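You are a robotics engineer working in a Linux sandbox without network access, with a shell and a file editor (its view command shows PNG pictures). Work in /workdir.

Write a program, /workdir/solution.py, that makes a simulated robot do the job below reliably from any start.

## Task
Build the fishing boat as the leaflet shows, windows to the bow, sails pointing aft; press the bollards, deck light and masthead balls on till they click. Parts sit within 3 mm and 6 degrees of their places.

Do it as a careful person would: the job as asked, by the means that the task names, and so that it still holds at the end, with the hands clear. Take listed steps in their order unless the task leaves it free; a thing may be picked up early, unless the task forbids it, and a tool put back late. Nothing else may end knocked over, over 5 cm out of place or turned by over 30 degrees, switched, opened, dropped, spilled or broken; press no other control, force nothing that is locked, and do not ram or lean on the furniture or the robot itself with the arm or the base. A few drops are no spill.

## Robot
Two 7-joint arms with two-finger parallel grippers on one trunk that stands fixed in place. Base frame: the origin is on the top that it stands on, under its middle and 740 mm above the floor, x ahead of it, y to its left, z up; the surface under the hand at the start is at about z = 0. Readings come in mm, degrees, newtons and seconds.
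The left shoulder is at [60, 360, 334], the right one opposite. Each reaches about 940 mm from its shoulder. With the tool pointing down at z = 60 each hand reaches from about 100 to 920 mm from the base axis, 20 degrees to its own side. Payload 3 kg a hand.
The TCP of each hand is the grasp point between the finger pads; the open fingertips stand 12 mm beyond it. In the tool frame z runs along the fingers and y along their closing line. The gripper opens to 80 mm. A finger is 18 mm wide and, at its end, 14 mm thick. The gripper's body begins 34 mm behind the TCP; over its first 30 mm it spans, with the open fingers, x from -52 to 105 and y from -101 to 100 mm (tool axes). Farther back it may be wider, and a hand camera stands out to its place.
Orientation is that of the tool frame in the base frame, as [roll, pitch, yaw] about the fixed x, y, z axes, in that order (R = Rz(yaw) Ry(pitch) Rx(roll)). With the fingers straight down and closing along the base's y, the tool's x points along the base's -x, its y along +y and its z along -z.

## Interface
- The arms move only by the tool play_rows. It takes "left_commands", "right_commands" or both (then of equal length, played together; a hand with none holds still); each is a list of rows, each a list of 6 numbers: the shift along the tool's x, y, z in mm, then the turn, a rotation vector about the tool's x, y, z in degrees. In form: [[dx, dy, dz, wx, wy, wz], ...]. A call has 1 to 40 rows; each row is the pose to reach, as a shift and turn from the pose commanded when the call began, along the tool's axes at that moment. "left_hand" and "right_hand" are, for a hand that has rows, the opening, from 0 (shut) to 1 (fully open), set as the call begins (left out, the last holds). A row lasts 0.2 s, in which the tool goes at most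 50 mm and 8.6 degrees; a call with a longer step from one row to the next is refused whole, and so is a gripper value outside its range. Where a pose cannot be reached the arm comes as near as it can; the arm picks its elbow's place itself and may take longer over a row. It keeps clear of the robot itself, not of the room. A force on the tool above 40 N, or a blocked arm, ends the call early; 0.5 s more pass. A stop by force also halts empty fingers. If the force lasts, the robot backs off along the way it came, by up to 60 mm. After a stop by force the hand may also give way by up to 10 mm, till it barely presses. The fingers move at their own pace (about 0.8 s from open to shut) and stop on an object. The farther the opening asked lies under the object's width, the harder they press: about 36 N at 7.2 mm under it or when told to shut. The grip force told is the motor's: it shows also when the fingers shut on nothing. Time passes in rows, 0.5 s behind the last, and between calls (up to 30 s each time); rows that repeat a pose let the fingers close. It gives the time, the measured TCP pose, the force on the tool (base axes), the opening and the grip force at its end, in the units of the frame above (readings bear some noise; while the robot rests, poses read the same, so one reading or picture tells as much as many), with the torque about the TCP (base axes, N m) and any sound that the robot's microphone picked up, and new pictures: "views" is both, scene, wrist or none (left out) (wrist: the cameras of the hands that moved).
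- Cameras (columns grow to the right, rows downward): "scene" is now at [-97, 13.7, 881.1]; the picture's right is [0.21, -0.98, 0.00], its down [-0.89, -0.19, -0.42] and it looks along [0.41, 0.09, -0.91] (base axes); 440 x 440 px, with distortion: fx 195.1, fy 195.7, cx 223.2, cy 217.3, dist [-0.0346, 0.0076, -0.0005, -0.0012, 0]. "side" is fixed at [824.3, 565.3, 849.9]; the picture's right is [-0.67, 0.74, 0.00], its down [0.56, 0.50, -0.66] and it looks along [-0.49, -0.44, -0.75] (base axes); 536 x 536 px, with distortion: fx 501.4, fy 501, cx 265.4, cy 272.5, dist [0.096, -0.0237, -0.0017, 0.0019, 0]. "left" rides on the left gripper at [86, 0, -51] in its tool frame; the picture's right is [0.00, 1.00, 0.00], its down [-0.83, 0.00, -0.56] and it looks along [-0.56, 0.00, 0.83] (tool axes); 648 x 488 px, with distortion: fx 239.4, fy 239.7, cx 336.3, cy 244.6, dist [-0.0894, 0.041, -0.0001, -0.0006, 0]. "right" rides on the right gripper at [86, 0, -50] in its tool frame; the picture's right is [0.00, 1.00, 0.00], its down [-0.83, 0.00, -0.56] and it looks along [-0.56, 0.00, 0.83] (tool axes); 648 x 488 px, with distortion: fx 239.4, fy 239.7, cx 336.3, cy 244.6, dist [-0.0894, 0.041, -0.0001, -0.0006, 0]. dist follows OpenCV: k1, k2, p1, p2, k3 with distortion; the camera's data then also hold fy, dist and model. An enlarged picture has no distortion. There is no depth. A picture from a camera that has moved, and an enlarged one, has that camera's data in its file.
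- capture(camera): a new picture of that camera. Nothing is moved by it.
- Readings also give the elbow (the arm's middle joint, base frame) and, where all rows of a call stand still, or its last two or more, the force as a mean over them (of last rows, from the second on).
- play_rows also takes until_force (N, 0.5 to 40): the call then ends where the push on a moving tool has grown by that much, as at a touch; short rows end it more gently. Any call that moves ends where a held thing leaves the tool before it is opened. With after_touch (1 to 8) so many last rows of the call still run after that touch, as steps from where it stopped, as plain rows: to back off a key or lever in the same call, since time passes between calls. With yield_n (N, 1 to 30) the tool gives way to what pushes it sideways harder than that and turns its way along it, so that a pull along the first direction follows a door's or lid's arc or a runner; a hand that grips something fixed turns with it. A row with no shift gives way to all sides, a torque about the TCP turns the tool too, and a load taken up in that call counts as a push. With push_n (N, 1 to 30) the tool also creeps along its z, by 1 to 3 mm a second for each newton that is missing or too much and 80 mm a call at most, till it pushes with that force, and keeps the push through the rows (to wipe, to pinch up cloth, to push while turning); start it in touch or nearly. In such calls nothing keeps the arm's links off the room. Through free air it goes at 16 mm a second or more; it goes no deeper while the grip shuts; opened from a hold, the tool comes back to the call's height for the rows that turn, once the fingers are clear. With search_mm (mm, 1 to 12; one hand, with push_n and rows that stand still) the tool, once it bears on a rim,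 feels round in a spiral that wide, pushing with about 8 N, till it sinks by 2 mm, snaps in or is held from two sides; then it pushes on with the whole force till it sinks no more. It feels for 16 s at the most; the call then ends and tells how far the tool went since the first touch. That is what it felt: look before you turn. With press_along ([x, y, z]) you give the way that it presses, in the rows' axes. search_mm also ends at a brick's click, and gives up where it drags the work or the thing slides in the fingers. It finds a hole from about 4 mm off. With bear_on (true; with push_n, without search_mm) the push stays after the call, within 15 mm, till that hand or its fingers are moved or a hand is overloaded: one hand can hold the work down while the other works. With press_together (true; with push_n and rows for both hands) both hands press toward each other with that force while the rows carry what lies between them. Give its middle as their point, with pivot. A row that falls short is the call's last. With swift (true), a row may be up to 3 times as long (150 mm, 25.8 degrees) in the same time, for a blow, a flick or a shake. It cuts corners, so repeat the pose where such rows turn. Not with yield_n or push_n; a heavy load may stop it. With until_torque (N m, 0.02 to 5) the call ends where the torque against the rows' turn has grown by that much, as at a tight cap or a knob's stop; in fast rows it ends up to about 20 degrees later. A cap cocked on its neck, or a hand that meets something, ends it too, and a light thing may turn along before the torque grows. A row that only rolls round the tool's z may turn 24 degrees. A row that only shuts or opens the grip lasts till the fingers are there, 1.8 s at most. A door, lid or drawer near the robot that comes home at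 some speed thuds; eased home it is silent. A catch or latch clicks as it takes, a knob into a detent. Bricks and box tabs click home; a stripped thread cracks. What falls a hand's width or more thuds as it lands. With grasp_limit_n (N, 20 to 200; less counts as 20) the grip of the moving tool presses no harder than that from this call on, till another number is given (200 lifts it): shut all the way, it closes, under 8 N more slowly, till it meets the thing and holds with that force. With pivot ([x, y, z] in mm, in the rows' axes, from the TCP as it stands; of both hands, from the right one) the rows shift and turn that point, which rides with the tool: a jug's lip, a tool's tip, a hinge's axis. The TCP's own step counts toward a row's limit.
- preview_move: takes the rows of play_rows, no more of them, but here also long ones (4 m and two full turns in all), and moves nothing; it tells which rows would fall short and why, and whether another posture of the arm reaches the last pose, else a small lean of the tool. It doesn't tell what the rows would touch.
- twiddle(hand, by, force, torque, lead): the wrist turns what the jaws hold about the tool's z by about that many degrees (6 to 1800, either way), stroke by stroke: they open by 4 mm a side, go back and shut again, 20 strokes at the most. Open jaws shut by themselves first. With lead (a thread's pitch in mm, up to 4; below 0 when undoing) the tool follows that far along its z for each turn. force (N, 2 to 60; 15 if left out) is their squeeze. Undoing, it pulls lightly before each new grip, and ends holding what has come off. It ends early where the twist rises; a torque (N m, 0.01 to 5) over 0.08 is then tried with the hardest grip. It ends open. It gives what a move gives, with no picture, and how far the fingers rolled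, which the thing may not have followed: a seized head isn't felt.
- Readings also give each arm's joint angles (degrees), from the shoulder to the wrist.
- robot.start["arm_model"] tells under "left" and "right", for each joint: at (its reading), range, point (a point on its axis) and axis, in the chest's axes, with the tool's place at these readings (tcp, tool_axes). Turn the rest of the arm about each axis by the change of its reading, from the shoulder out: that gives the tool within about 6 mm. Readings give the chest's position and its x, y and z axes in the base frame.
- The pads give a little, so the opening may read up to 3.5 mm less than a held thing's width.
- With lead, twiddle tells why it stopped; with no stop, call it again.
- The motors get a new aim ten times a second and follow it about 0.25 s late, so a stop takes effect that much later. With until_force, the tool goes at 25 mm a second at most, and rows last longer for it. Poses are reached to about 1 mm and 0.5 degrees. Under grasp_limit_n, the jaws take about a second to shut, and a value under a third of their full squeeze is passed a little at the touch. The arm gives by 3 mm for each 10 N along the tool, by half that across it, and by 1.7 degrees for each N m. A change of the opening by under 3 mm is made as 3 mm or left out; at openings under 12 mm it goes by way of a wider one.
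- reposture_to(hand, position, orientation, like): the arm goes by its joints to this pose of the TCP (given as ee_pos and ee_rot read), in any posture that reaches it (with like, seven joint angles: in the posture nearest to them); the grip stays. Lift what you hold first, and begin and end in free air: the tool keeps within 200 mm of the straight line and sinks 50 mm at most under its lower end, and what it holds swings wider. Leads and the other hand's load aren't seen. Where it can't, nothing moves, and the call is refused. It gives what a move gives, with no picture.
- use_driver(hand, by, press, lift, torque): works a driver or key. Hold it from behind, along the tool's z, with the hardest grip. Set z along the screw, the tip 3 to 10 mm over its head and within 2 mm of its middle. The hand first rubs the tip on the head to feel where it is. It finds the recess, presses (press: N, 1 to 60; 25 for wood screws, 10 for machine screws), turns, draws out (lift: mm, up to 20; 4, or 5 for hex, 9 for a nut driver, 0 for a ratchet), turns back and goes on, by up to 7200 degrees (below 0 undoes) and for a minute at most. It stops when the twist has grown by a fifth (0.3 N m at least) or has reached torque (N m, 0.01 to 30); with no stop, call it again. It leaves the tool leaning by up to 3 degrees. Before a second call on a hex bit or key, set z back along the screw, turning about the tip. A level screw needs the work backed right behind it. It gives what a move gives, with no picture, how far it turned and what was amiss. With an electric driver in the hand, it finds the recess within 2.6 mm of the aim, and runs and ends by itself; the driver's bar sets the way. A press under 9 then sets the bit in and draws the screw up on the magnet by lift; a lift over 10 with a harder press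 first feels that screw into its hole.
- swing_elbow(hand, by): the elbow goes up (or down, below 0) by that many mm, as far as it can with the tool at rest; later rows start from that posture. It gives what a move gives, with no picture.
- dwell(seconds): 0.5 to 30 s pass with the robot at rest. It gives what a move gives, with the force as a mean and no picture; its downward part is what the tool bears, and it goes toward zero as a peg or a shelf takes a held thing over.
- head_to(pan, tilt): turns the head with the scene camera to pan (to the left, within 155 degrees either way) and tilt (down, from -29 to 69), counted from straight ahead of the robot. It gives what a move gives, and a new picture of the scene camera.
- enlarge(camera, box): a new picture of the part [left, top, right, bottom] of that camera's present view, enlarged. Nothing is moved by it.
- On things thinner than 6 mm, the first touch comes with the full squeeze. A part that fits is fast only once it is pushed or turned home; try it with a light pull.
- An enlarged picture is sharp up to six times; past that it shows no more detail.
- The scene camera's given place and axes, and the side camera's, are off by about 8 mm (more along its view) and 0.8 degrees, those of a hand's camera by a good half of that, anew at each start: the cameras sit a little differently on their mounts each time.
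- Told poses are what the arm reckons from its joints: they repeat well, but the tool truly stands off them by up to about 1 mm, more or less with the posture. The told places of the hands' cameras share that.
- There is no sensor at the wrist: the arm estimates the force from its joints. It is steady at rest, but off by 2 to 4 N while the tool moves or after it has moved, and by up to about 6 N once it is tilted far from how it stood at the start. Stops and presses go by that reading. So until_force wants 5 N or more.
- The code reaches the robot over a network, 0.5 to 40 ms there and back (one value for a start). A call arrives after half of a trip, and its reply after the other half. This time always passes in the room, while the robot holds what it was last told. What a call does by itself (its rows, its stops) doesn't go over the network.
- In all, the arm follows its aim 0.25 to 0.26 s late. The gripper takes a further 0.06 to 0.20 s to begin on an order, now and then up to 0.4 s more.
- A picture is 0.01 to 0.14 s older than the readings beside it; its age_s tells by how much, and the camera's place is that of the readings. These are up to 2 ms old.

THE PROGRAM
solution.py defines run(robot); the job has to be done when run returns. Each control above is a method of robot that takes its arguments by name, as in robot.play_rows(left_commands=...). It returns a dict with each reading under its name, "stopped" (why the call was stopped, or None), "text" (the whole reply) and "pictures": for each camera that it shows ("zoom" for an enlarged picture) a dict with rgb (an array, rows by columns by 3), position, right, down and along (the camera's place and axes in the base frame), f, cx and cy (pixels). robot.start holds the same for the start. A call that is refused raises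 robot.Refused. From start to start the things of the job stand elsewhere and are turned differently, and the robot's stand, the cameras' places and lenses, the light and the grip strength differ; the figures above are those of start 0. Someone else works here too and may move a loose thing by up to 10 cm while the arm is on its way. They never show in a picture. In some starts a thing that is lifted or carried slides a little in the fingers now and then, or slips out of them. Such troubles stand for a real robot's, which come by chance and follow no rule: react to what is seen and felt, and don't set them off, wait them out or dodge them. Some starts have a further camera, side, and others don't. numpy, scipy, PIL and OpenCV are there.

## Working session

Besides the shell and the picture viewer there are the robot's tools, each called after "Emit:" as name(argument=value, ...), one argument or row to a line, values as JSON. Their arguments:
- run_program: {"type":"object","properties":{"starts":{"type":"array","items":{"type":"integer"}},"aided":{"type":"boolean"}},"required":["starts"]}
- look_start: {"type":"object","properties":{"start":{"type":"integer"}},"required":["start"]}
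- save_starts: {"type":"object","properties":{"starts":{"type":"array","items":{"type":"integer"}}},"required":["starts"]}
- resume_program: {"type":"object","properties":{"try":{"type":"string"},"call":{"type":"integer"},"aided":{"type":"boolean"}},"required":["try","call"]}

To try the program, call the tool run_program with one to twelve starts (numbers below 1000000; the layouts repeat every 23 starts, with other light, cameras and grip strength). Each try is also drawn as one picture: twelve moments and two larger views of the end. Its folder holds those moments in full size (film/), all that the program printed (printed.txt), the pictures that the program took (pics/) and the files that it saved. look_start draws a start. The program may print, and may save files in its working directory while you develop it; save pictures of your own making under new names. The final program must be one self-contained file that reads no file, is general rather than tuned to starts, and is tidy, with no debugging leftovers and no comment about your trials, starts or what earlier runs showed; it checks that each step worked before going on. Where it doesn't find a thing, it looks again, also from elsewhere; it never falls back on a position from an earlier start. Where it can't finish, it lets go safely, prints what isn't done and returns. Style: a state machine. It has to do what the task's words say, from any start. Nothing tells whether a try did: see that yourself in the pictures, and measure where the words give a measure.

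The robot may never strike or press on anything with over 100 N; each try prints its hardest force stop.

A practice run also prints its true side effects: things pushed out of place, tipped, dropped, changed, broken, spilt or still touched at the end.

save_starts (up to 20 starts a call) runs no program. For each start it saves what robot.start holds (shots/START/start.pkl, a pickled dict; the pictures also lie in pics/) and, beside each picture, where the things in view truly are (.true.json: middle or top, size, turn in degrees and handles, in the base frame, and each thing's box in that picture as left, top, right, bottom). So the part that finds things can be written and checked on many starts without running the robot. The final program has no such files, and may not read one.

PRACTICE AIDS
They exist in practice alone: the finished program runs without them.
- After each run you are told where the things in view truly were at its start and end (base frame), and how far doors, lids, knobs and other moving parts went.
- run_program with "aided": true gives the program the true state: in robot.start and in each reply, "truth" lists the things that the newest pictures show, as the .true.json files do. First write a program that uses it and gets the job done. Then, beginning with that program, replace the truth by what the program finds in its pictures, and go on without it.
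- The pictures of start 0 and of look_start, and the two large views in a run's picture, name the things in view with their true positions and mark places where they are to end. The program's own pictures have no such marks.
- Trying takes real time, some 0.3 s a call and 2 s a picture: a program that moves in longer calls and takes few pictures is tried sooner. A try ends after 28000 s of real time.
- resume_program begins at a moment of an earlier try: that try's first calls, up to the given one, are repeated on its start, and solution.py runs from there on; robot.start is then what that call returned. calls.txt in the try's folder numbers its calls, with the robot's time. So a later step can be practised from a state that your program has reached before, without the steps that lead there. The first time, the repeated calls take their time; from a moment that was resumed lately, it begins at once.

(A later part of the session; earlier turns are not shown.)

```bash
cd /workdir && cat src/i_scout.py
```

```text
# ---------------------------------------------------------------- finding things

ON_TABLE = (3, 3, 0, 0, 0, 4)       # how freely a fit may move a thing that rests on the table
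SPOT_HEIGHT = 12.0                  # how high over its floor the middle of an unknown part is taken to be
RAKE = 1.4                          # about how many degrees a mast leans aft under its sail


@dataclass
class Sighting:
    """A pose found in a picture, with how well the colours (cover) and the edges (share) agree."""

    kind: Kind
    pose: np.ndarray
    cover: float
    share: float

    @property
    def score(self):
        return self.cover + self.share

    @property
    def credible(self):
        return self.cover > 0.4 and self.share > 0.3 and self.score > 0.95


def settle(view, kind, matches, tries=3):
    """Fits the edges for the best few colour matches that differ in their turn; the best Sighting."""
    sightings, taken = [], []
    for cover, pose in matches:
        if cover < max(0.25, matches[0][0] - 0.2) or len(taken) == tries:
            break
        if all(np.linalg.norm(spin_of(inverse(other) @ pose)) > 25 for other in taken):
            taken.append(pose)
            upright_round = not kind.period and lean_of(pose) % 180 < 1
            spread = np.multiply(ON_TABLE, [1, 1, 1, 1, 1, not upright_round])
            pose, share = refine([view], kind.shape, pose, spread, about=kind.shape.middle)
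            sightings.append(Sighting(kind, pose, cover, share))
    return max(sightings, key=lambda sighting: sighting.score, default=Sighting(kind, matches[0][1], 0.0, 0.0))


def ringed(view, sighting):
    """How much of what the picture shows close round a sighting is bare table."""
    shape, middle = sighting.kind.shape, carry(sighting.pose, sighting.kind.shape.middle)
    rim = view.ground(view.project(carry(sighting.pose, shape.corners)), middle[2]) - middle
    ways = circle(1, 0, count=48)
    ring = middle + ways * ((rim @ ways.T).max(0)[:, None] + 3)
    ring = ring[view.shows(ring, view.screens, 3)]
    return (view.sample(view.mask("table"), ring).sum() + 1) / (len(ring) + 2)


def coverage(views, kind, pose):
    """How much of what the pictures would show of a part in that pose has its colours."""
    points, coloured = carry(pose, kind.shape.surface(2.5)), []
    for view in views:
        coloured += list(view.sample(view.mask(*kind.colours), points[view.shows(points, view.screens, 0.5)]))
    return sum(coloured) / (len(coloured) + 5)


def facing(views, kind, pose):
    """Above 0 where the pictures show a part's tokens as in that pose, below 0 where they show plain wall there."""
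    vote = 0.0
    for view, (middle, normal) in itertools.product(views, kind.tokens):
        points = carry(pose, middle + np.cross(normal, grid(*[(-1.3, 1.3)] * 3)))
        frontal = max(unit(view.eye - points[0]) @ pose[:3, :3] @ normal - 0.08, 0)
        walled = view.sample(view.mask(kind.colours[0], *kind.shaded), points)
        vote += frontal * np.mean(view.shows(points, view.screens, 1) * (1 - 2 * walled))
    return vote


def leaning(view, kind, pose):
    """How a part stands in the play of its socket, or of what carries it; it stands about at that pose."""
    turns = grid(span(2, 1), span(2, 1), span(4 * kind.swivels, 2))
    shifts = grid(span(2.5, 0.5), span(2.5, 0.5), [0.0])
    away = np.hypot(np.linalg.norm(turns * [1, 1, 0.4], axis=1)[:, None], np.linalg.norm(shifts, axis=1))
    poses = [pose @ frame(rotation=spin(turn)) for turn in turns]
    return search(view, kind.shape, poses, shifts, 1 / (1 + 0.03 * away))


def either_way(view, sighting, lying):
    """Fits a small round part by its edges alone, and both ways round if it lies; the better Sighting."""
    shape, middle = sighting.kind.shape, carry(sighting.pose, sighting.kind.shape.middle)
    found = []
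    for yaws in (span(87, 6), span(87, 6) + 180) if lying else ([0],):
        poses = [frame(middle, yaw) @ frame(-middle) @ sighting.pose for yaw in yaws]
        pose = search(view, shape, poses, grid(span(6, 0.4), span(6, 0.4), [0.0]))
        pose, share = refine([view], shape, pose, (3, 3, 0, 0, 0, 4 * lying), (5, 3, 2, 2), shape.middle)
        found.append(Sighting(sighting.kind, pose, sighting.cover, share))
    return max(found, key=lambda way: way.share * edge_count(view, shape, way.pose) ** 0.25)


def bore_up(view, kind, pose):
    """Whether the picture shows a dark bore where a part that stands upright in that pose would show its dome."""
    if ON_DOME not in kind.ways or "black" in kind.colours or lean_of(pose) > 45:
        return False
    dome = carry(pose, np.concatenate([circle(k, kind.shape.high[2] - 1, count=8 * k) for k in range(1, 5)]))
    return np.mean(view.sample(view.mask("black"), dome) & view.shows(dome, view.screens, 2)) > 0.03


def propped(view, sighting, floor):
    """Fits a part that may lean on something, given a Sighting of it as if it lay flat on the floor."""
    kind, shape = sighting.kind, sighting.kind.shape
    pixel, poses, found = view.project(carry(sighting.pose, shape.middle)), [], []
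    for turn in grid(span(36, 12), span(36, 12), span(24, 12)):
        turned = frame(rotation=spin(turn) @ sighting.pose[:3, :3]) @ frame(-shape.middle)
        poses.append(shifted(turned, view.ground(pixel, floor - carry(turned, shape.corners)[:, 2].min())))
    matches = sweep(view, shape, kind.colours, poses, 8)[:20]
    for cover, pose in matches + [(cover, way) for cover, pose in matches if kind.tokens for way in kind.flipped(pose)]:
        pose, share = refine([view], shape, pose, (4, 4, 3, 8, 8, 8), (16, 11, 8, 5, 3, 2, 2), shape.middle)
        if carry(pose, shape.corners)[:, 2].min() > floor - 5 and not bore_up(view, kind, pose):
            found.append(Sighting(kind, pose, cover, share))
    return max(found, key=lambda way: way.score, default=sighting)


def examine(view, kind, point, reach, rests, floor=0.0, tumbled=False):
    """The best Sighting of a part that lies on that floor in one of the rests, its middle seen about at the point."""
    best, pixel, sightings = None, view.project(point), []
    blends = floor > 0 and "wood" in kind.colours       # on the boat or the rack, only its main colour stands out
    for rest, period in rests:
        at = [*view.ground(pixel, floor + carry(rest, kind.shape.middle)[2])[:2], floor]
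        poses = [frame(at, yaw) @ rest for yaw in np.arange(0, period or 1, 6 if kind.shape.radius < 55 else 3)]
        matches = sweep(view, kind.shape, kind.colours[:1] if blends else kind.colours, poses, reach)
        sighting = settle(view, kind, [(cover * (1 + blends), pose) for cover, pose in matches], 4)
        if not kind.period and kind.shape.radius < 20 and sighting.cover > 0.4:
            sighting = either_way(view, sighting, period > 0)
            sighting.share *= not (tumbled and bore_up(view, kind, sighting.pose))
        sightings.append(sighting)
        if best is None or sighting.score > best.score + 0.12:
            best = sighting
        if best.score > 1.7:
            break
    for sighting in sorted(sightings, key=lambda flat: -flat.cover) if tumbled else ():
        if best.share < 0.6 and sighting.cover > max(0.55, best.cover - 0.2):
            sighting = propped(view, sighting, floor)
            best = sighting if sighting.share > max(0.55, best.share + 0.15) else best
    return best


class Scout:
    """Keeps the world up to date from the cameras' pictures."""

    def __init__(self, robot, world):
        self.robot, self.world = robot, world
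        self.axes = np.arange(-100.0, 900, 10), np.arange(-850.0, 850, 10)
        self.cells = grid(*self.axes, [0.0])
        self.seen = np.zeros(len(self.cells), bool)     # cells of the table that a camera has had in free view
        self.bare = np.zeros(len(self.cells), bool)     # those that showed the table's own colour
        self.searched = np.zeros(len(self.cells), bool)     # those that a hand's camera has seen from near by
        self.strangers = []                             # spots that were looked at closely and are no part
        self.tumbled = set()                            # the kinds of parts that may lie any way up
        self.lost = set()                               # the steps whose parts have gone missing
        self.head_correction = np.eye(4)

    def balanced(self, view, green=TABLE_GREEN):
        """Balances a wide picture by the table in it."""
        some = self.cells[::7][self.world.on_table(self.cells[::7], 80)]
        some = some[view.shows(some, self.world.screens(), 10)]
        return view.balance(np.median(view.sample(view.rgb, some), 0) if len(some) > 25 else green)

    def head_view(self, picture):
        view = View(picture, self.head_correction)
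        view.robot = [self.world.beads(arm) for arm in self.world.arms]
        return self.balanced(view)

    def head_zoom(self):
        """The table as the head sees it, enlarged."""
        whole = View(self.robot.start["pictures"]["scene"])
        (near, right), (far, left) = self.world.table
        pixels = whole.project(grid([near + 100, far], [right - 40, left + 40], [0.0]))
        size = whole.size * min(1, np.max(np.ptp(pixels, axis=0) / whole.size))
        corner = np.clip((pixels.min(0) + pixels.max(0) - size) / 2, 0, whole.size - size)
        box = np.r_[corner, corner + size].round().astype(int).tolist()
        return self.head_view(self.robot.enlarge(camera="scene", box=box)["pictures"]["zoom"])

    def measure_table(self, view, reach):
        """Moves the table's far, left and right edges to where its colour ends, if that shows in the picture."""
        table, screens = self.world.table, self.world.screens()
        for corner, axis in ((1, 0), (1, 1), (0, 1)):
            across = table[corner, axis] + (2 * corner - 1) * span(reach, 2)
            along = np.arange(table[0, 1 - axis] + 100, table[1, 1 - axis] - 30, 15)
            points = grid(along, across, [0.0])[:, [1 - axis, axis, 2]].reshape(len(along), -1, 3)
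            green = view.sample(view.mask("table"), points) & view.frames(points, 3)
            green = ndimage.binary_opening(green, np.ones((1, 10)))
            last = len(across) - 1 - green[:, ::-1].argmax(1)
            lines = np.flatnonzero(last < len(across) - 5)
            lines = lines[view.shows(points[lines, last[lines] + 4], screens, 6)]
            ends = across[last[lines]]
            alike = np.abs(ends[:, None] - ends) < 7
            if len(ends) and alike.sum(1).max() >= 7:
                table[corner, axis] = np.median(ends[alike[alike.sum(1).argmax()]])

    def find_furniture(self, view):
        """Finds the hull, the leaflet and the rack anywhere on the table; tells whether all three were there."""
        world = self.world
        middle = np.r_[world.table.mean(0), 0]
        for thing, yaws in ((world.hull, span(177, 6)), (world.leaflet, span(40, 4)), (world.rack, span(177, 6))):
            known = [other for other in (world.hull, world.leaflet) if other.pose is not None and other is not thing]
            view.screens = [(other.shape, other.pose) for other in known + world.fixtures]
            at, allowed = middle, None if thing is world.leaflet else world.on_table
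            for reach in (500, 40):
                poses = [frame(at, yaw) for yaw in yaws]
                matches = sweep(view, thing.shape, thing.kind.colours, poses, reach, allowed)
                at = matches[0][1][:3, 3]
            cover, pose = matches[0]
            pose = search(view, thing.shape, [pose @ frame(yaw=yaw) for yaw in span(5, 1)],
                          grid(span(16, 2), span(16, 2), [0.0]))
            sighting = settle(view, thing.kind, [(cover, pose), *matches])
            if not sighting.credible:
                return False
            thing.put(sighting.pose)
            thing.evidence = 0.0
        world.rack.put(max((world.rack.pose @ frame(yaw=yaw) for yaw in (0, 180)), key=self.rack_likeness(view)))
        return True

    def rack_likeness(self, view):
        """A measure of how well the rack, with what it holds, agrees with the picture in a given pose."""
        riders = self.world.riders(self.world.rack)

        def likeness(pose):
            on_rack = [np.eye(4), *(rider.local for rider in riders[1:])]
            return fit([(view, rider.shape) for rider in riders],
                       lambda x: [inverse(view.pose) @ pose @ nudge(x) @ local for local in on_rack],
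                       (3, 3, 1e-3, 1e-3, 1e-3, 2), (3, 2))[1]

        return likeness

    def realign(self, view, hull):
        """Takes the hull's pose as a hand's camera has measured it, and corrects the head's findings by that."""
        error = (hull[:3, 3] - self.world.hull.pose[:3, 3]) * [1, 1, 0]
        view.pose = shifted(view.pose, error)
        self.head_correction = inverse(view.told) @ view.pose
        self.world.hull.put(hull)
        self.world.table += error[:2]
        for thing in (self.world.rack, self.world.leaflet):
            thing.put(shifted(thing.pose, error))

    def track(self, view, thing):
        """Measures one of the large things anew. None: too little of it is in view; else whether it was there."""
        things, shape = self.world.laden(thing)
        view.screens = self.world.screens(things)
        points = carry(thing.pose, Sight(view, shape, inverse(view.pose) @ thing.pose).points)
        if len(points) < 100 or np.linalg.eigvalsh(np.cov(points[:, :2].T))[0] < 18 ** 2:
            return None
        before = refine([view], shape, thing.pose, (0.5, 0.5, 0, 0, 0, 0.2), (2, 2))[1]
        reach, yaws = (14, span(2, 1)) if thing.evidence else (22, span(16, 1))
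        shifts, turned = grid(span(reach, 2), span(reach, 2), [0.0]), [thing.pose @ frame(yaw=yaw) for yaw in yaws]
        pose = search(view, shape, turned, shifts, nearness(shifts, 0.14 / reach))
        pose, share = refine([view], shape, pose, ON_TABLE, (4, 3, 2))
        evidence = share * len(points)
        seen = view.project(carry(pose @ inverse(thing.pose), points)) - view.project(points)
        moved = share > max(0.45, before + 0.1) and (before < 0.4 or np.abs(seen).max(1).mean() > 2.5)
        if moved and (evidence > 0.8 * thing.evidence or (share > 0.65 and evidence > 250)):
            thing.put(pose)
            thing.evidence = evidence
        thing.evidence = max(thing.evidence, before * len(points))
        return max(share, before) > 0.3

    def note_bare(self, view):
        """Notes which cells the picture shows bare; returns those that it shows from well above."""
        rays = self.cells - view.eye
        shown = np.flatnonzero(np.linalg.norm(rays[:, :2], axis=1) < -1.2 * rays[:, 2])
        shown = shown[view.shows(self.cells[shown], self.world.screens(self.world.clutter), 6)]
        self.seen[shown] = True
        self.bare[shown] |= view.sample(view.mask("table"), self.cells[shown])
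        return shown
< truncated lines 266-382 >
...orld.clutter])
        around = point + grid(span(radius + 2, 1), span(radius + 2, 1), [0.0])
        around = around[view.shows(around, self.world.screens(self.world.clutter))]
        kinds = [step.kind for step in self.missing()] if floor else [part.kind for part in self.loose(hand)]
        sightings = [examine(view, kind, point, 6 + max(0.4 * kind.shape.radius, radius - 0.7 * kind.shape.radius),
                             self.rests(kind), floor, kind in self.tumbled)
                     for kind in dict.fromkeys(kinds) if view.sample(view.mask(kind.colours[0]), around).sum() > 25]
        best = max(sightings, key=lambda sighting: sighting.score, default=None)
        if best is None or not best.credible or (best.share < 0.45 if floor else ringed(view, best) < 0.6):
            return False
        if best.kind is MAST and best.share < 0.6:      # one long edge will match almost anything
            return False

        def doubt(part):
            """It is the part known to lie there, else a missing one, else the nearest, which has been moved."""
            return 12 if part.pose is None else gap(part.pose, best.pose)

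        part = min((part for part in self.loose(hand) if part.kind is best.kind), key=doubt)
        if doubt(part) < 140:
            part.put(self.faced([view], part, best.pose))
        return doubt(part) < 140

    def look_at_pegs(self, hand, wide):
        """Looks whether a lost part has dropped on to its peg on the rack or on the boat."""
        world = self.world
        for step in self.missing():
            part, homes = world.parts[step], [(world.seat(step), world.hull)]
            for home, parent in homes + ([(world.rack.pose @ frame(step.racked), world.rack)] if step.racked else []):
                top = carry(home, [part.shape.high * UP])
                if part.pose is None and np.linalg.norm(top - wide.eye) < 450 and wide.shows(top, margin=15)[0]:
                    part.put(home, parent)
                    sighting = self.measure_fitted([self.close_view(hand, part, 30)], step, home)
                    if sighting.cover < 0.25 or sighting.share < 0.5:
                        part.local = part.parent = None

    def wide(self, hand):
        view = self.balanced(hand.look(), hand.green)
        hand.green = view.green
        return view

    def scan(self, hand, view=None):
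        """Takes in what a hand's camera shows; tells whether the hull and the rack still stand where they stood."""
        world = self.world
        view = view or self.wide(hand)
        steady = [self.track(view, thing) for thing in (world.hull, world.rack, world.leaflet)]
        if False in steady[:2]:
            return False
        self.measure_table(view, 40)
        self.forget_moved(view, hand)
        self.look_at_pegs(hand, view)
        tried = list(self.strangers)
        spots = self.spots(view)
        while spots:
            point, radius = spots.pop(0)
            if all(np.linalg.norm(point - other) + abs(radius - size) > 8 + size / 4 for other, size in tried):
                tried.append((point, radius))
                if not self.identify(hand, point, radius):
                    self.strangers.append((point, radius))
                elif radius > 20:
                    spots = self.spots(view)
        shown = self.note_bare(view)
        self.searched[shown] |= self.bare[shown]
        return True

    def close_view(self, hand, part, margin=8.0):
        """An enlarged picture of a part, with everything else as screens."""
        view = hand.look(carry(part.pose, part.shape.corners), margin)
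        view.screens = self.world.screens([part, *self.world.clutter])
        return view

    def find_again(self, hand, part):
        """Measures a part from close by; returns the view, or None, forgetting its place, if it isn't there."""
        view = self.close_view(hand, part, 16)
        if part.parent is None:
            lowest = carry(part.pose, part.shape.corners)[:, 2].min()
            rests = sorted(self.rests(part.kind), key=lambda rest: rest[0][2, :3] @ part.pose[2, :3] < 0.7)
            floor = min([0.0, *(top for _, top in self.world.floors())], key=lambda top: abs(top - lowest))
            sighting = examine(view, part.kind, carry(part.pose, part.shape.middle), 12, rests, floor,
                               part.kind in self.tumbled)
            pose, found = self.faced([view], part, sighting.pose), sighting.credible
        else:
            yaws = span(24 if part.kind.period else 0, 3)
            pose = search(view, part.shape, [part.pose @ frame(yaw=yaw) for yaw in yaws],
                          grid(span(4, 0.5), span(4, 0.5), [0.0]), 1 / (1 + 0.01 * np.sqrt(np.abs(yaws))[:, None]))
            pose, share = refine([view], part.shape, pose, (1, 1, 0.3, 1, 1, 3 if part.kind.period else 0))
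            found = share > 0.35
        if not found:
            part.local = part.parent = None
            return None
        part.put(pose, part.parent)
        return view

    @staticmethod
    def triangulate(views, part, pose):
        """A part's pose, height included, from views at several distances; None if the last shows it gone."""
        turn = 3 if part.kind.period or lean_of(pose) > 45 else 0
        lean = 0.05 if part.parent is None else 1.0
        pose, _ = refine(views, part.shape, pose, (1.5, 1.5, 1, lean, lean, turn), (8, 5, 3, 2, 2), part.shape.middle)
        hidden = edge_count(views[-1], part.shape, pose) < 30
        share = refine(views[-1:], part.shape, pose, (0.7, 0.7, 0.7, 0, 0, 0), (8, 4, 2))[1]
        return pose if hidden or share > 0.25 else None

    def measure_grip(self, hand, pressed=False):
        """Looks at the held part, since it may have sagged or swung between the pads, or been pressed up.

        A small part that has slid towards the camera looks much as if it had sagged, which is far likelier.
        """
        view, part = self.close_view(hand, hand.load), hand.load
        shape, before = part.shape, part.pose
        pads = view.tool @ PAD_MIDDLE
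        level = unit(np.cross(pads[:3, 1], UP))
        pads[:3, :3] = np.c_[level, pads[:3, 1], np.cross(level, pads[:3, 1])]
        size, lever = min(shape.radius / 40, 1) ** 2, max(0.4, shape.radius / 45)
        swings, twists = span(20 * size, 1 / lever), span(15 * part.kind.swivels, 1.5)
        slides = grid(span(8 * size, 0.5), [0], span(5, 0.5) + (4.5 if pressed else -3))
        turns = np.r_[lever * swings / size, 0.3 * twists]
        odds = 1 / (1 + 0.04 * np.hypot(np.hypot(slides[:, 0] / size, 0.5 * slides[:, 2]), turns[:, None]))
        poses = [*(pads @ frame(rotation=spin([0, swing, 0])) @ inverse(pads) @ before for swing in swings),
                 *(before @ frame(yaw=twist) for twist in twists)]
        spread = (0.4 * size, 0.5, 0.4, 0.5 * size, size, 2 if part.kind.swivels else 0.5 if part.kind.period else 0.01)
        guesses = [before, search(view, shape, poses, slides @ pads[:3, :3].T, odds)]
        if size == 1:
            top, moved_top = (carry(pose, shape.corners)[:, 2].max() for pose in guesses)
            sags = np.outer(np.arange(-2, top - pads[2, 3] + 5), -UP)
            poses = [shifted(guesses[1], sag + (top - moved_top) * UP) for sag in sags]
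            guesses.append(search(view, shape, poses, np.zeros((1, 3)), nearness(sags, 0.008)[:, None]))
        needed = 0.0
        for pose, widths in zip(guesses, ((4, 3, 2), (6, 4, 3, 2), (4, 3, 2))):
            x, share = fit([(view, shape)], lambda y: [inverse(view.pose) @ pads @ nudge(y) @ inverse(pads) @ pose],
                           spread, widths)
            if share >= needed:
                hand.grip, needed = inverse(pads @ nudge(x) @ inverse(pads) @ pose) @ view.tool, max(share + 0.08, 0.4)
        hand.stand(view.tool)

    def measure_seat(self, hand, step, wide):
        """The pose in which the held part will sit, from the hull or from the part that is to carry it."""
        world = self.world
        view = hand.look(carry(world.hull.pose, np.add(step.seat, step.slide * UP)), 0.6 * step.kind.shape.radius + 20)
        things, boat = world.laden(world.hull)
        wide.screens = view.screens = world.screens(things)
        hull, _ = refine([wide], boat, world.hull.pose, (2, 2, 1, 0.1, 0.1, 1), (3, 2, 2), step.seat)
        shifts = grid(span(5, 0.5), span(5, 0.5), [0.0])
        hull = search(view, boat, [hull], shifts, nearness(shifts, 0.05))
        view.screens = world.screens([world.hull])
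        world.hull.put(refine([view], HULL.shape, hull, (0.3, 0.3, 0, 0, 0, 0), (4, 3, 2))[0])
        if step.on:
            carrier = world.parts[step.on]
            carrier.local = frame(step.on.seat, yaw_of(carrier.local))
            if step.kind is BALL:
                self.measure_lean(view, step.on)
            self.measure_carrier([wide, view], carrier)
        return world.seat(step)

    def measure_carrier(self, views, carrier):
        """Finds how the roof is turned in the play of its post, or how a mast leans in that of its socket."""
        views = [copy.copy(view) for view in views]
        for view in views:
            view.screens = self.world.screens([carrier])
        pose, spread = carrier.pose, (0.2, 0.2, 0.1, 0.7, 0.7, 0)
        if carrier.kind.period:
            turned, spread = [pose @ frame(yaw=yaw) for yaw in span(12, 1)], (0.5, 0.5, 0.3, 0.1, 0.1, 2)
            pose = search(views[-1], carrier.shape, turned, grid(span(1.2, 0.4), span(1.2, 0.4), [0.0]))
        carrier.put(refine(views, carrier.shape, pose, spread, (10, 7, 5, 3, 2, 2))[0], self.world.hull)

    def measure_lean(self, view, mast):
        """Finds how far its sail's weight has pulled a mast aft, in the play of the socket."""
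        world, rigging = self.world, next(step for step in STEPS if step.on is mast and step.racked)
        bottom, canvas = rigging.seat[2] - mast.seat[2], world.parts[rigging]
        shape = rigged_mast_shape(bottom, bottom + canvas.shape.high[2])
        view.screens = world.screens([world.parts[mast], canvas])
        leans = grid(span(2.25, 0.75), span(2.25, 0.75), [0.0])
        poses = [world.hull.pose @ frame(mast.seat, rotation=spin(lean - [0, RAKE, 0])) for lean in leans]
        pose = search(view, shape, poses, grid(span(0.8, 0.4), span(0.8, 0.4), [0.0]), nearness(leans, 0.04)[:, None])
        pose, _ = refine([view], shape, pose, (0.3, 0.3, 0.1, 0.5, 0.5, 0), (5, 3, 2))
        world.parts[mast].put(pose, world.hull)
        canvas.put(pose @ frame(bottom * UP, yaw_of(canvas.local)), world.hull)

    def measure_fitted(self, views, step, seat):
        """Fits a part to the pictures: in that seat, unless it clearly stands proud, turned or tipped."""
        part, kind, shape = self.world.parts[step], step.kind, step.kind.shape
        seat = aligned(kind, seat, part.pose)
        yaws, heights = span(180 if kind.period == 360 else 0, 3), np.arange(0, min(step.slide, 25) + 2, 0.5)
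        odds = 1 / (1 + np.hypot(0.01 * heights, np.minimum(0.004 * np.abs(yaws), 0.05)[:, None]))
        turned = [seat @ frame(yaw=yaw) @ frame(rotation=spin([0, -RAKE * kind.swivels, 0])) for yaw in yaws]
        poses = [search(views[-1], shape, turned, np.zeros((1, 3)), odds[:, :1]) if kind.swivels else seat,
                 search(views[-1], shape, turned, np.outer(heights, UP), odds)]
        if step.racked or step.on:
            poses = [leaning(views[-1], kind, pose) for pose in poses]
        for axis in () if kind.pegged else circle(1, 0, count=4):
            tipped = [frame(rotation=spin(axis * lean)) for lean in range(7, 21, 2)]
            tipped = [seat @ shifted(pose, -carry(pose, shape.corners)[:, 2].min() * UP) for pose in tipped]
            poses.append(search(views[-1], shape, tipped, np.outer(span(4, 0.5), seat[:3, :3] @ np.cross(axis, UP))))
        sightings = []
        for pose in [part.pose] * (len(views) - 1) + poses:
            pose, _ = refine(views, shape, pose, (0.4, 0.4, 0.5, 0.4, 0.4, 2 if kind.period else 0))
            shares = [refine([view], shape, pose, (0.4, 0.4, 0.2, 0, 0, 0), (4, 2))[1] for view in views]
            shown = [edge_count(view, shape, pose) + 1e-3 for view in views]
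            sightings.append(Sighting(kind, pose, coverage(views, kind, pose), np.average(shares, weights=shown)))
        best = sightings[np.argmax([sighting.score + 0.15 * (k < len(views)) for k, sighting in enumerate(sightings)])]
        part.put(self.faced(views, part, best.pose), part.parent)
        return best


def calibrate(hand, hull, hull_views, finger_views):
    """Finds how the hand's camera truly sits, from pictures of the hull and of the open fingers.

    Returns the hull's pose, or None if the pictures don't agree.
    """
    seen = []
    for view in hull_views:
        pose = search(view, HULL.shape, [hull @ frame(yaw=yaw) for yaw in span(3, 1)],
                      grid(span(36, 2), span(36, 2), span(12, 6)))
        seen.append(inverse(view.pose) @ refine([view], HULL.shape, pose, (5, 5, 5, 1, 1, 2))[0])
    start = hull_views[0].pose @ seen[0]
    start = frame(start[:3, 3] * [1, 1, 0], yaw_of(start))
    hull_pairs = [(view, HULL.shape) for view in hull_views]
    finger_pairs = [(view, FINGER) for view in finger_views for _ in range(2)]

    def hulls(x):
        return [inverse(view.told @ nudge(x)) @ start @ nudge(x[6:]) for view in hull_views]

    def fingers(x):
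        return [inverse(hand.mount @ nudge(x)) @ frame(x[12:15]) @ pose
                for pose in finger_poses(80 + x[15])] * len(finger_views)

    def misses(x, tips=()):
        corners = HULL.shape.corners[::25]
        return np.concatenate([x / spread,
                               *((carry(a, corners) - carry(b, corners)).ravel() for a, b in zip(hulls(x), seen)),
                               *(300 * (unit(finger[:3, 3]) - unit(tip)) for finger, tip in zip(fingers(x), tips))])

    spread = np.array([6, 6, 6, 1, 1, 1, 10, 10, 0.7, 0.1, 0.1, 3, 0.35, 0.35, 0.35, 0.4])
    x = least_squares(misses, np.zeros(len(spread)), loss="soft_l1").x
    tips = []
    for (view, _), finger in zip(finger_pairs, fingers(x)):
        view.robot = []
        shifts = grid(span(10, 0.4), span(10, 0.4), [0.0]) @ view.pose[:3, :3].T
        tips.append(carry(inverse(view.pose), search(view, FINGER, [view.pose @ finger], shifts)[:3, 3]))
    x = least_squares(misses, x, loss="soft_l1", args=(tips,)).x
    x, _ = fit(hull_pairs + finger_pairs, lambda y: hulls(y) + fingers(y), spread, (6, 5, 4, 3, 2, 2), x)
    checks = [*zip(hull_pairs, hulls(x)), *zip(finger_pairs, fingers(x))]
    shares = [fit([pair], lambda _, pose=pose: [pose], [1.0], (2,))[1] for pair, pose in checks]
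    if min(min(shares[:len(hull_pairs)]), np.median(shares[len(hull_pairs):])) < 0.4:
        return None
    hand.correction, hand.mount = nudge(x), frame(-x[12:15]) @ hand.mount
    pose = start @ nudge(x[6:])
    return frame(pose[:3, 3] * [1, 1, 0], yaw_of(pose))
```

View /workdir/v/a.png

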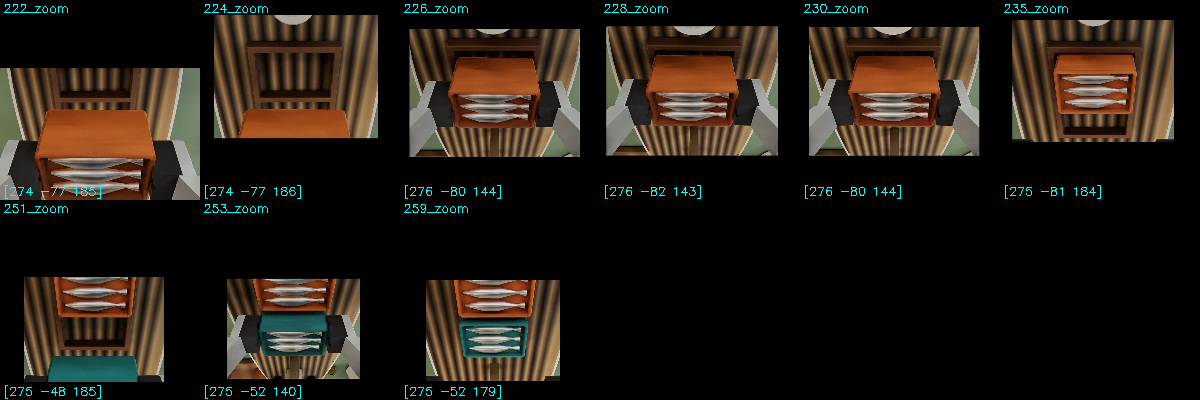

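```bash
cd /workdir && sed -n 170,260p runs/053_start1044/calls.txt | paste -sd' ' | fold -w 200
```

```text
170 306.5 s play_rows 171 307.2 s play_rows 172 308.0 s play_rows 173 308.0 s enlarge 174 308.8 s play_rows 175 309.6 s play_rows 176 310.3 s play_rows 177 311.1 s play_rows 178 311.8 s play_rows 179 
312.5 s play_rows 180 313.9 s play_rows 181 315.4 s play_rows 182 316.5 s reposture_to 183 321.1 s reposture_to 184 322.3 s reposture_to 185 323.4 s play_rows 186 323.5 s capture 187 323.6 s enlarge 1
88 324.1 s enlarge 189 326.3 s play_rows 190 326.4 s enlarge 191 328.6 s play_rows 192 328.7 s enlarge 193 330.3 s play_rows 194 332.2 s play_rows 195 334.1 s reposture_to 196 334.2 s enlarge 197 334.
6 s capture 198 334.9 s enlarge 199 337.2 s play_rows 200 337.2 s enlarge 201 338.4 s play_rows 202 338.4 s enlarge 203 339.6 s play_rows 204 339.7 s enlarge 205 341.5 s play_rows 206 342.3 s play_row
s 207 343.7 s play_rows 208 345.3 s play_rows 209 345.3 s enlarge 210 348.9 s reposture_to 211 349.8 s play_rows 212 349.9 s capture 213 350.0 s enlarge 214 352.3 s play_rows 215 352.4 s enlarge 216 3
54.6 s play_rows 217 354.7 s enlarge 218 356.4 s play_rows 219 358.4 s play_rows 220 360.8 s reposture_to 221 361.8 s reposture_to 222 361.8 s enlarge 223 362.2 s capture 224 362.4 s enlarge 225 364.6
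 s play_rows 226 364.6 s enlarge 227 366.6 s play_rows 228 367.6 s play_rows 229 369.0 s play_rows 230 370.6 s play_rows 231 370.6 s enlarge 232 378.6 s reposture_to 233 379.7 s play_rows 234 379.8 s 
capture 235 379.9 s enlarge 236 382.2 s play_rows 237 382.2 s enlarge 238 384.3 s play_rows 239 384.3 s enlarge 240 386.1 s play_rows 241 388.0 s play_rows 242 390.1 s reposture_to 243 391.2 s repostu
re_to 244 391.3 s enlarge 245 392.4 s capture 246 392.6 s enlarge 247 394.2 s play_rows 248 394.2 s enlarge 249 396.7 s play_rows 250 402.9 s play_rows 251 403.8 s play_rows 252 406.1 s play_rows 253 
406.2 s enlarge 254 408.6 s reposture_to 255 409.5 s play_rows 256 409.5 s capture 257 409.7 s enlarge 258 412.0 s play_rows 259 412.0 s enlarge 260 414.3 s play_rows
```

```bash
cd /workdir && ls runs/053_start1044/pics | grep -E '^2[1-6][0-9]_.*png' | paste -sd' '; python3 - <<'E'
import cv2,numpy as np,json
d='runs/053_start1044/pics/'
ims=[]
for n in (226,228,230,235,251,259):
    im=cv2.imread(d+'%d_zoom.png'%n); j=json.load(open(d+'%d_zoom.json'%n)); print(n,im.shape,j.get('position'),{k:j[k] for k in j if k in('time','age_s')})
    im=cv2.resize(im,(560,int(560*im.shape[0]/im.shape[1]))); im=cv2.copyMakeBorder(im,0,430-im.shape[0],0,0,0) if im.shape[0]<430 else im[:430]
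    cv2.putText(im,str(n),(5,20),0,.7,(255,255,0),2); ims.append(im)
cv2.imwrite('v/b.png',np.vstack([np.hstack(ims[:3]),np.hstack(ims[3:])]))
E
```

```text
211_right.png 212_zoom.png 213_zoom.png 215_zoom.png 217_zoom.png 222_zoom.png 223_right.png 224_zoom.png 226_zoom.png 228_zoom.png 230_zoom.png 235_zoom.png 239_right.png 240_zoom.png 242_zoom.png 244_zoom.png 249_zoom.png 250_right.png 251_zoom.png 253_zoom.png 259_zoom.png 262_right.png 263_zoom.png 265_zoom.png 267_zoom.png
226 (488, 648, 3) [275.6, -79.9, 144.1] {'age_s': 0.033}
228 (488, 648, 3) [276.3, -81.9, 143.0] {'age_s': 0.045}
230 (488, 648, 3) [275.6, -80.5, 143.7] {'age_s': 0.028}
235 (488, 648, 3) [275.4, -80.8, 183.6] {'age_s': 0.027}
251 (488, 648, 3) [274.6, -48.1, 185.3] {'age_s': 0.043}
259 (488, 648, 3) [275.1, -51.6, 178.8] {'age_s': 0.045}
```

View /workdir/v/b.png

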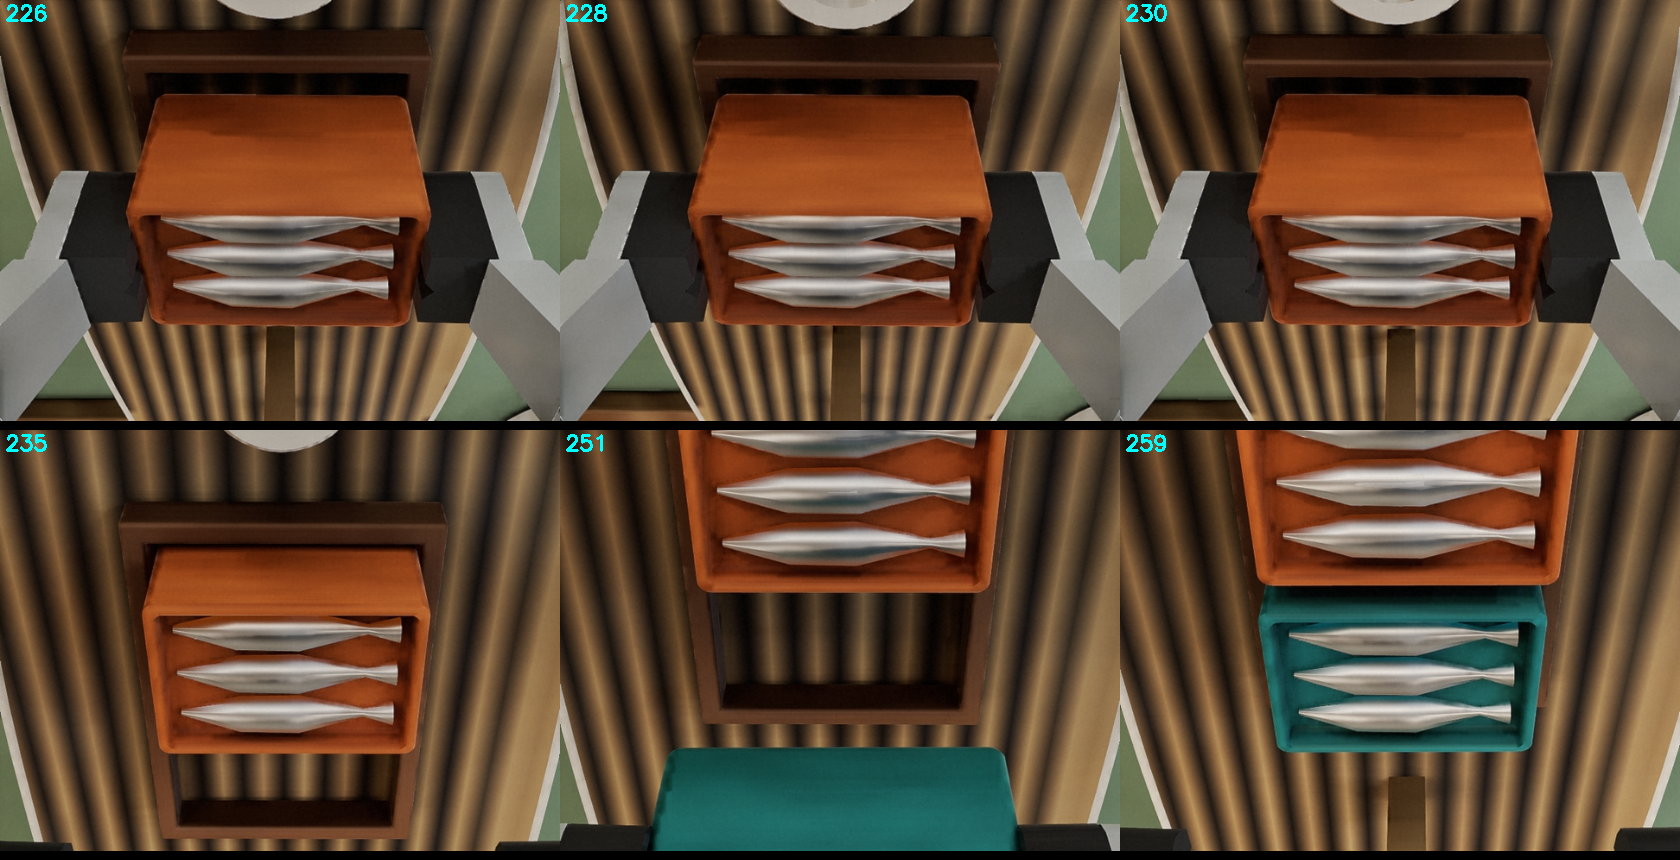

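```bash
cd /workdir && python3 dev/g1.py 53_1044 270 14 80 50 260 700 48
```

```text
35
```

View /workdir/v/a.png

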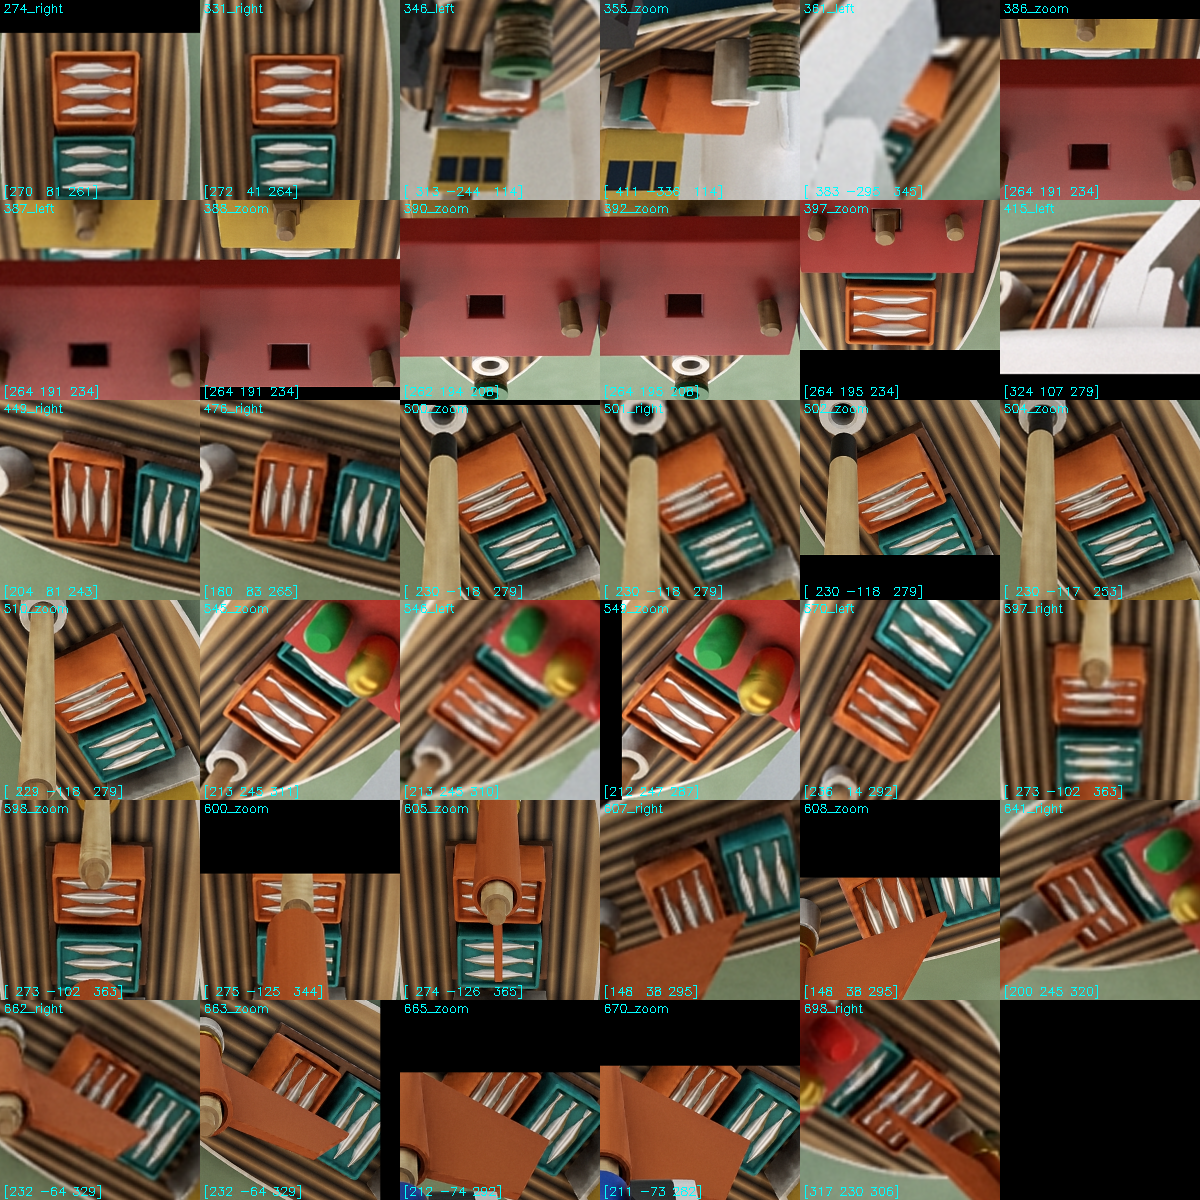

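```bash
cd /workdir && cat > dev/w1.py <<'E'
import sys,glob,json,os,numpy as np,cv2
sys.path.insert(0,'/workdir'); from solution import *
d='runs/053_start1044/pics/'
hull=frame([268,61,0],-88.6)
st=[s for s in STEPS if 'fish' in s.name]
ims=[]
for name in sys.argv[1:]:
    j=glob.glob(d+name+'_*.json')[0]
    pic=json.load(open(j)); pic['rgb']=cv2.imread(j[:-5]+'.png'); v=View(pic)
    p=carry(hull,np.array([45,0,75.])); c=v.project(p); r=55*v.focal[0]/((p-v.eye)@v.pose[:3,2]); s=200/r
    im=cv2.warpAffine(pic['rgb'],np.array([[s,0,200-s*c[0]],[0,s,200-s*c[1]]]),(400,400),flags=cv2.INTER_CUBIC)
    im=np.clip((im/255.)**.7*255,0,255).astype(np.uint8)
    for t in st:
        for z in (24,):
            q=v.project(carry(hull@frame(t.seat),np.array([[16,22,z],[16,-22,z],[-16,-22,z],[-16,22,z.__float__()]])))
            cv2.polylines(im,[((q-c)*s+200).astype(np.int32)],True,(0,255,0),1)
    cv2.putText(im,os.path.basename(j)[:-5],(3,16),0,.6,(255,255,0),2); ims.append(im)
while len(ims)%4: ims.append(0*ims[0])
cv2.imwrite('/workdir/v/a.png',np.vstack([np.hstack(ims[i:i+4]) for i in range(0,len(ims),4)]))
E
ls runs/053_start1044/pics | grep -E '^(2[3-9]|3[0-9])[0-9]_.*png' | paste -sd' '; python3 dev/w1.py 235 250 259 274 331 355 397 449 476 500 570 597
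```

```text
230_zoom.png 235_zoom.png 239_right.png 240_zoom.png 242_zoom.png 244_zoom.png 249_zoom.png 250_right.png 251_zoom.png 253_zoom.png 259_zoom.png 262_right.png 263_zoom.png 265_zoom.png 267_zoom.png 273_zoom.png 274_right.png 275_zoom.png 277_zoom.png 282_zoom.png 285_right.png 286_zoom.png 289_zoom.png 291_zoom.png 296_zoom.png 297_right.png 298_zoom.png 300_zoom.png 305_zoom.png 314_right.png 315_zoom.png 317_zoom.png 319_zoom.png 330_zoom.png 331_right.png 332_zoom.png 334_zoom.png 339_zoom.png 346_left.png 347_zoom.png 349_zoom.png 351_zoom.png 355_zoom.png 361_left.png 362_zoom.png 365_left.png 366_zoom.png 368_zoom.png 371_left.png 372_zoom.png 376_left.png 377_zoom.png 379_zoom.png 381_zoom.png 386_zoom.png 387_left.png 388_zoom.png 390_zoom.png 392_zoom.png 397_zoom.png
```

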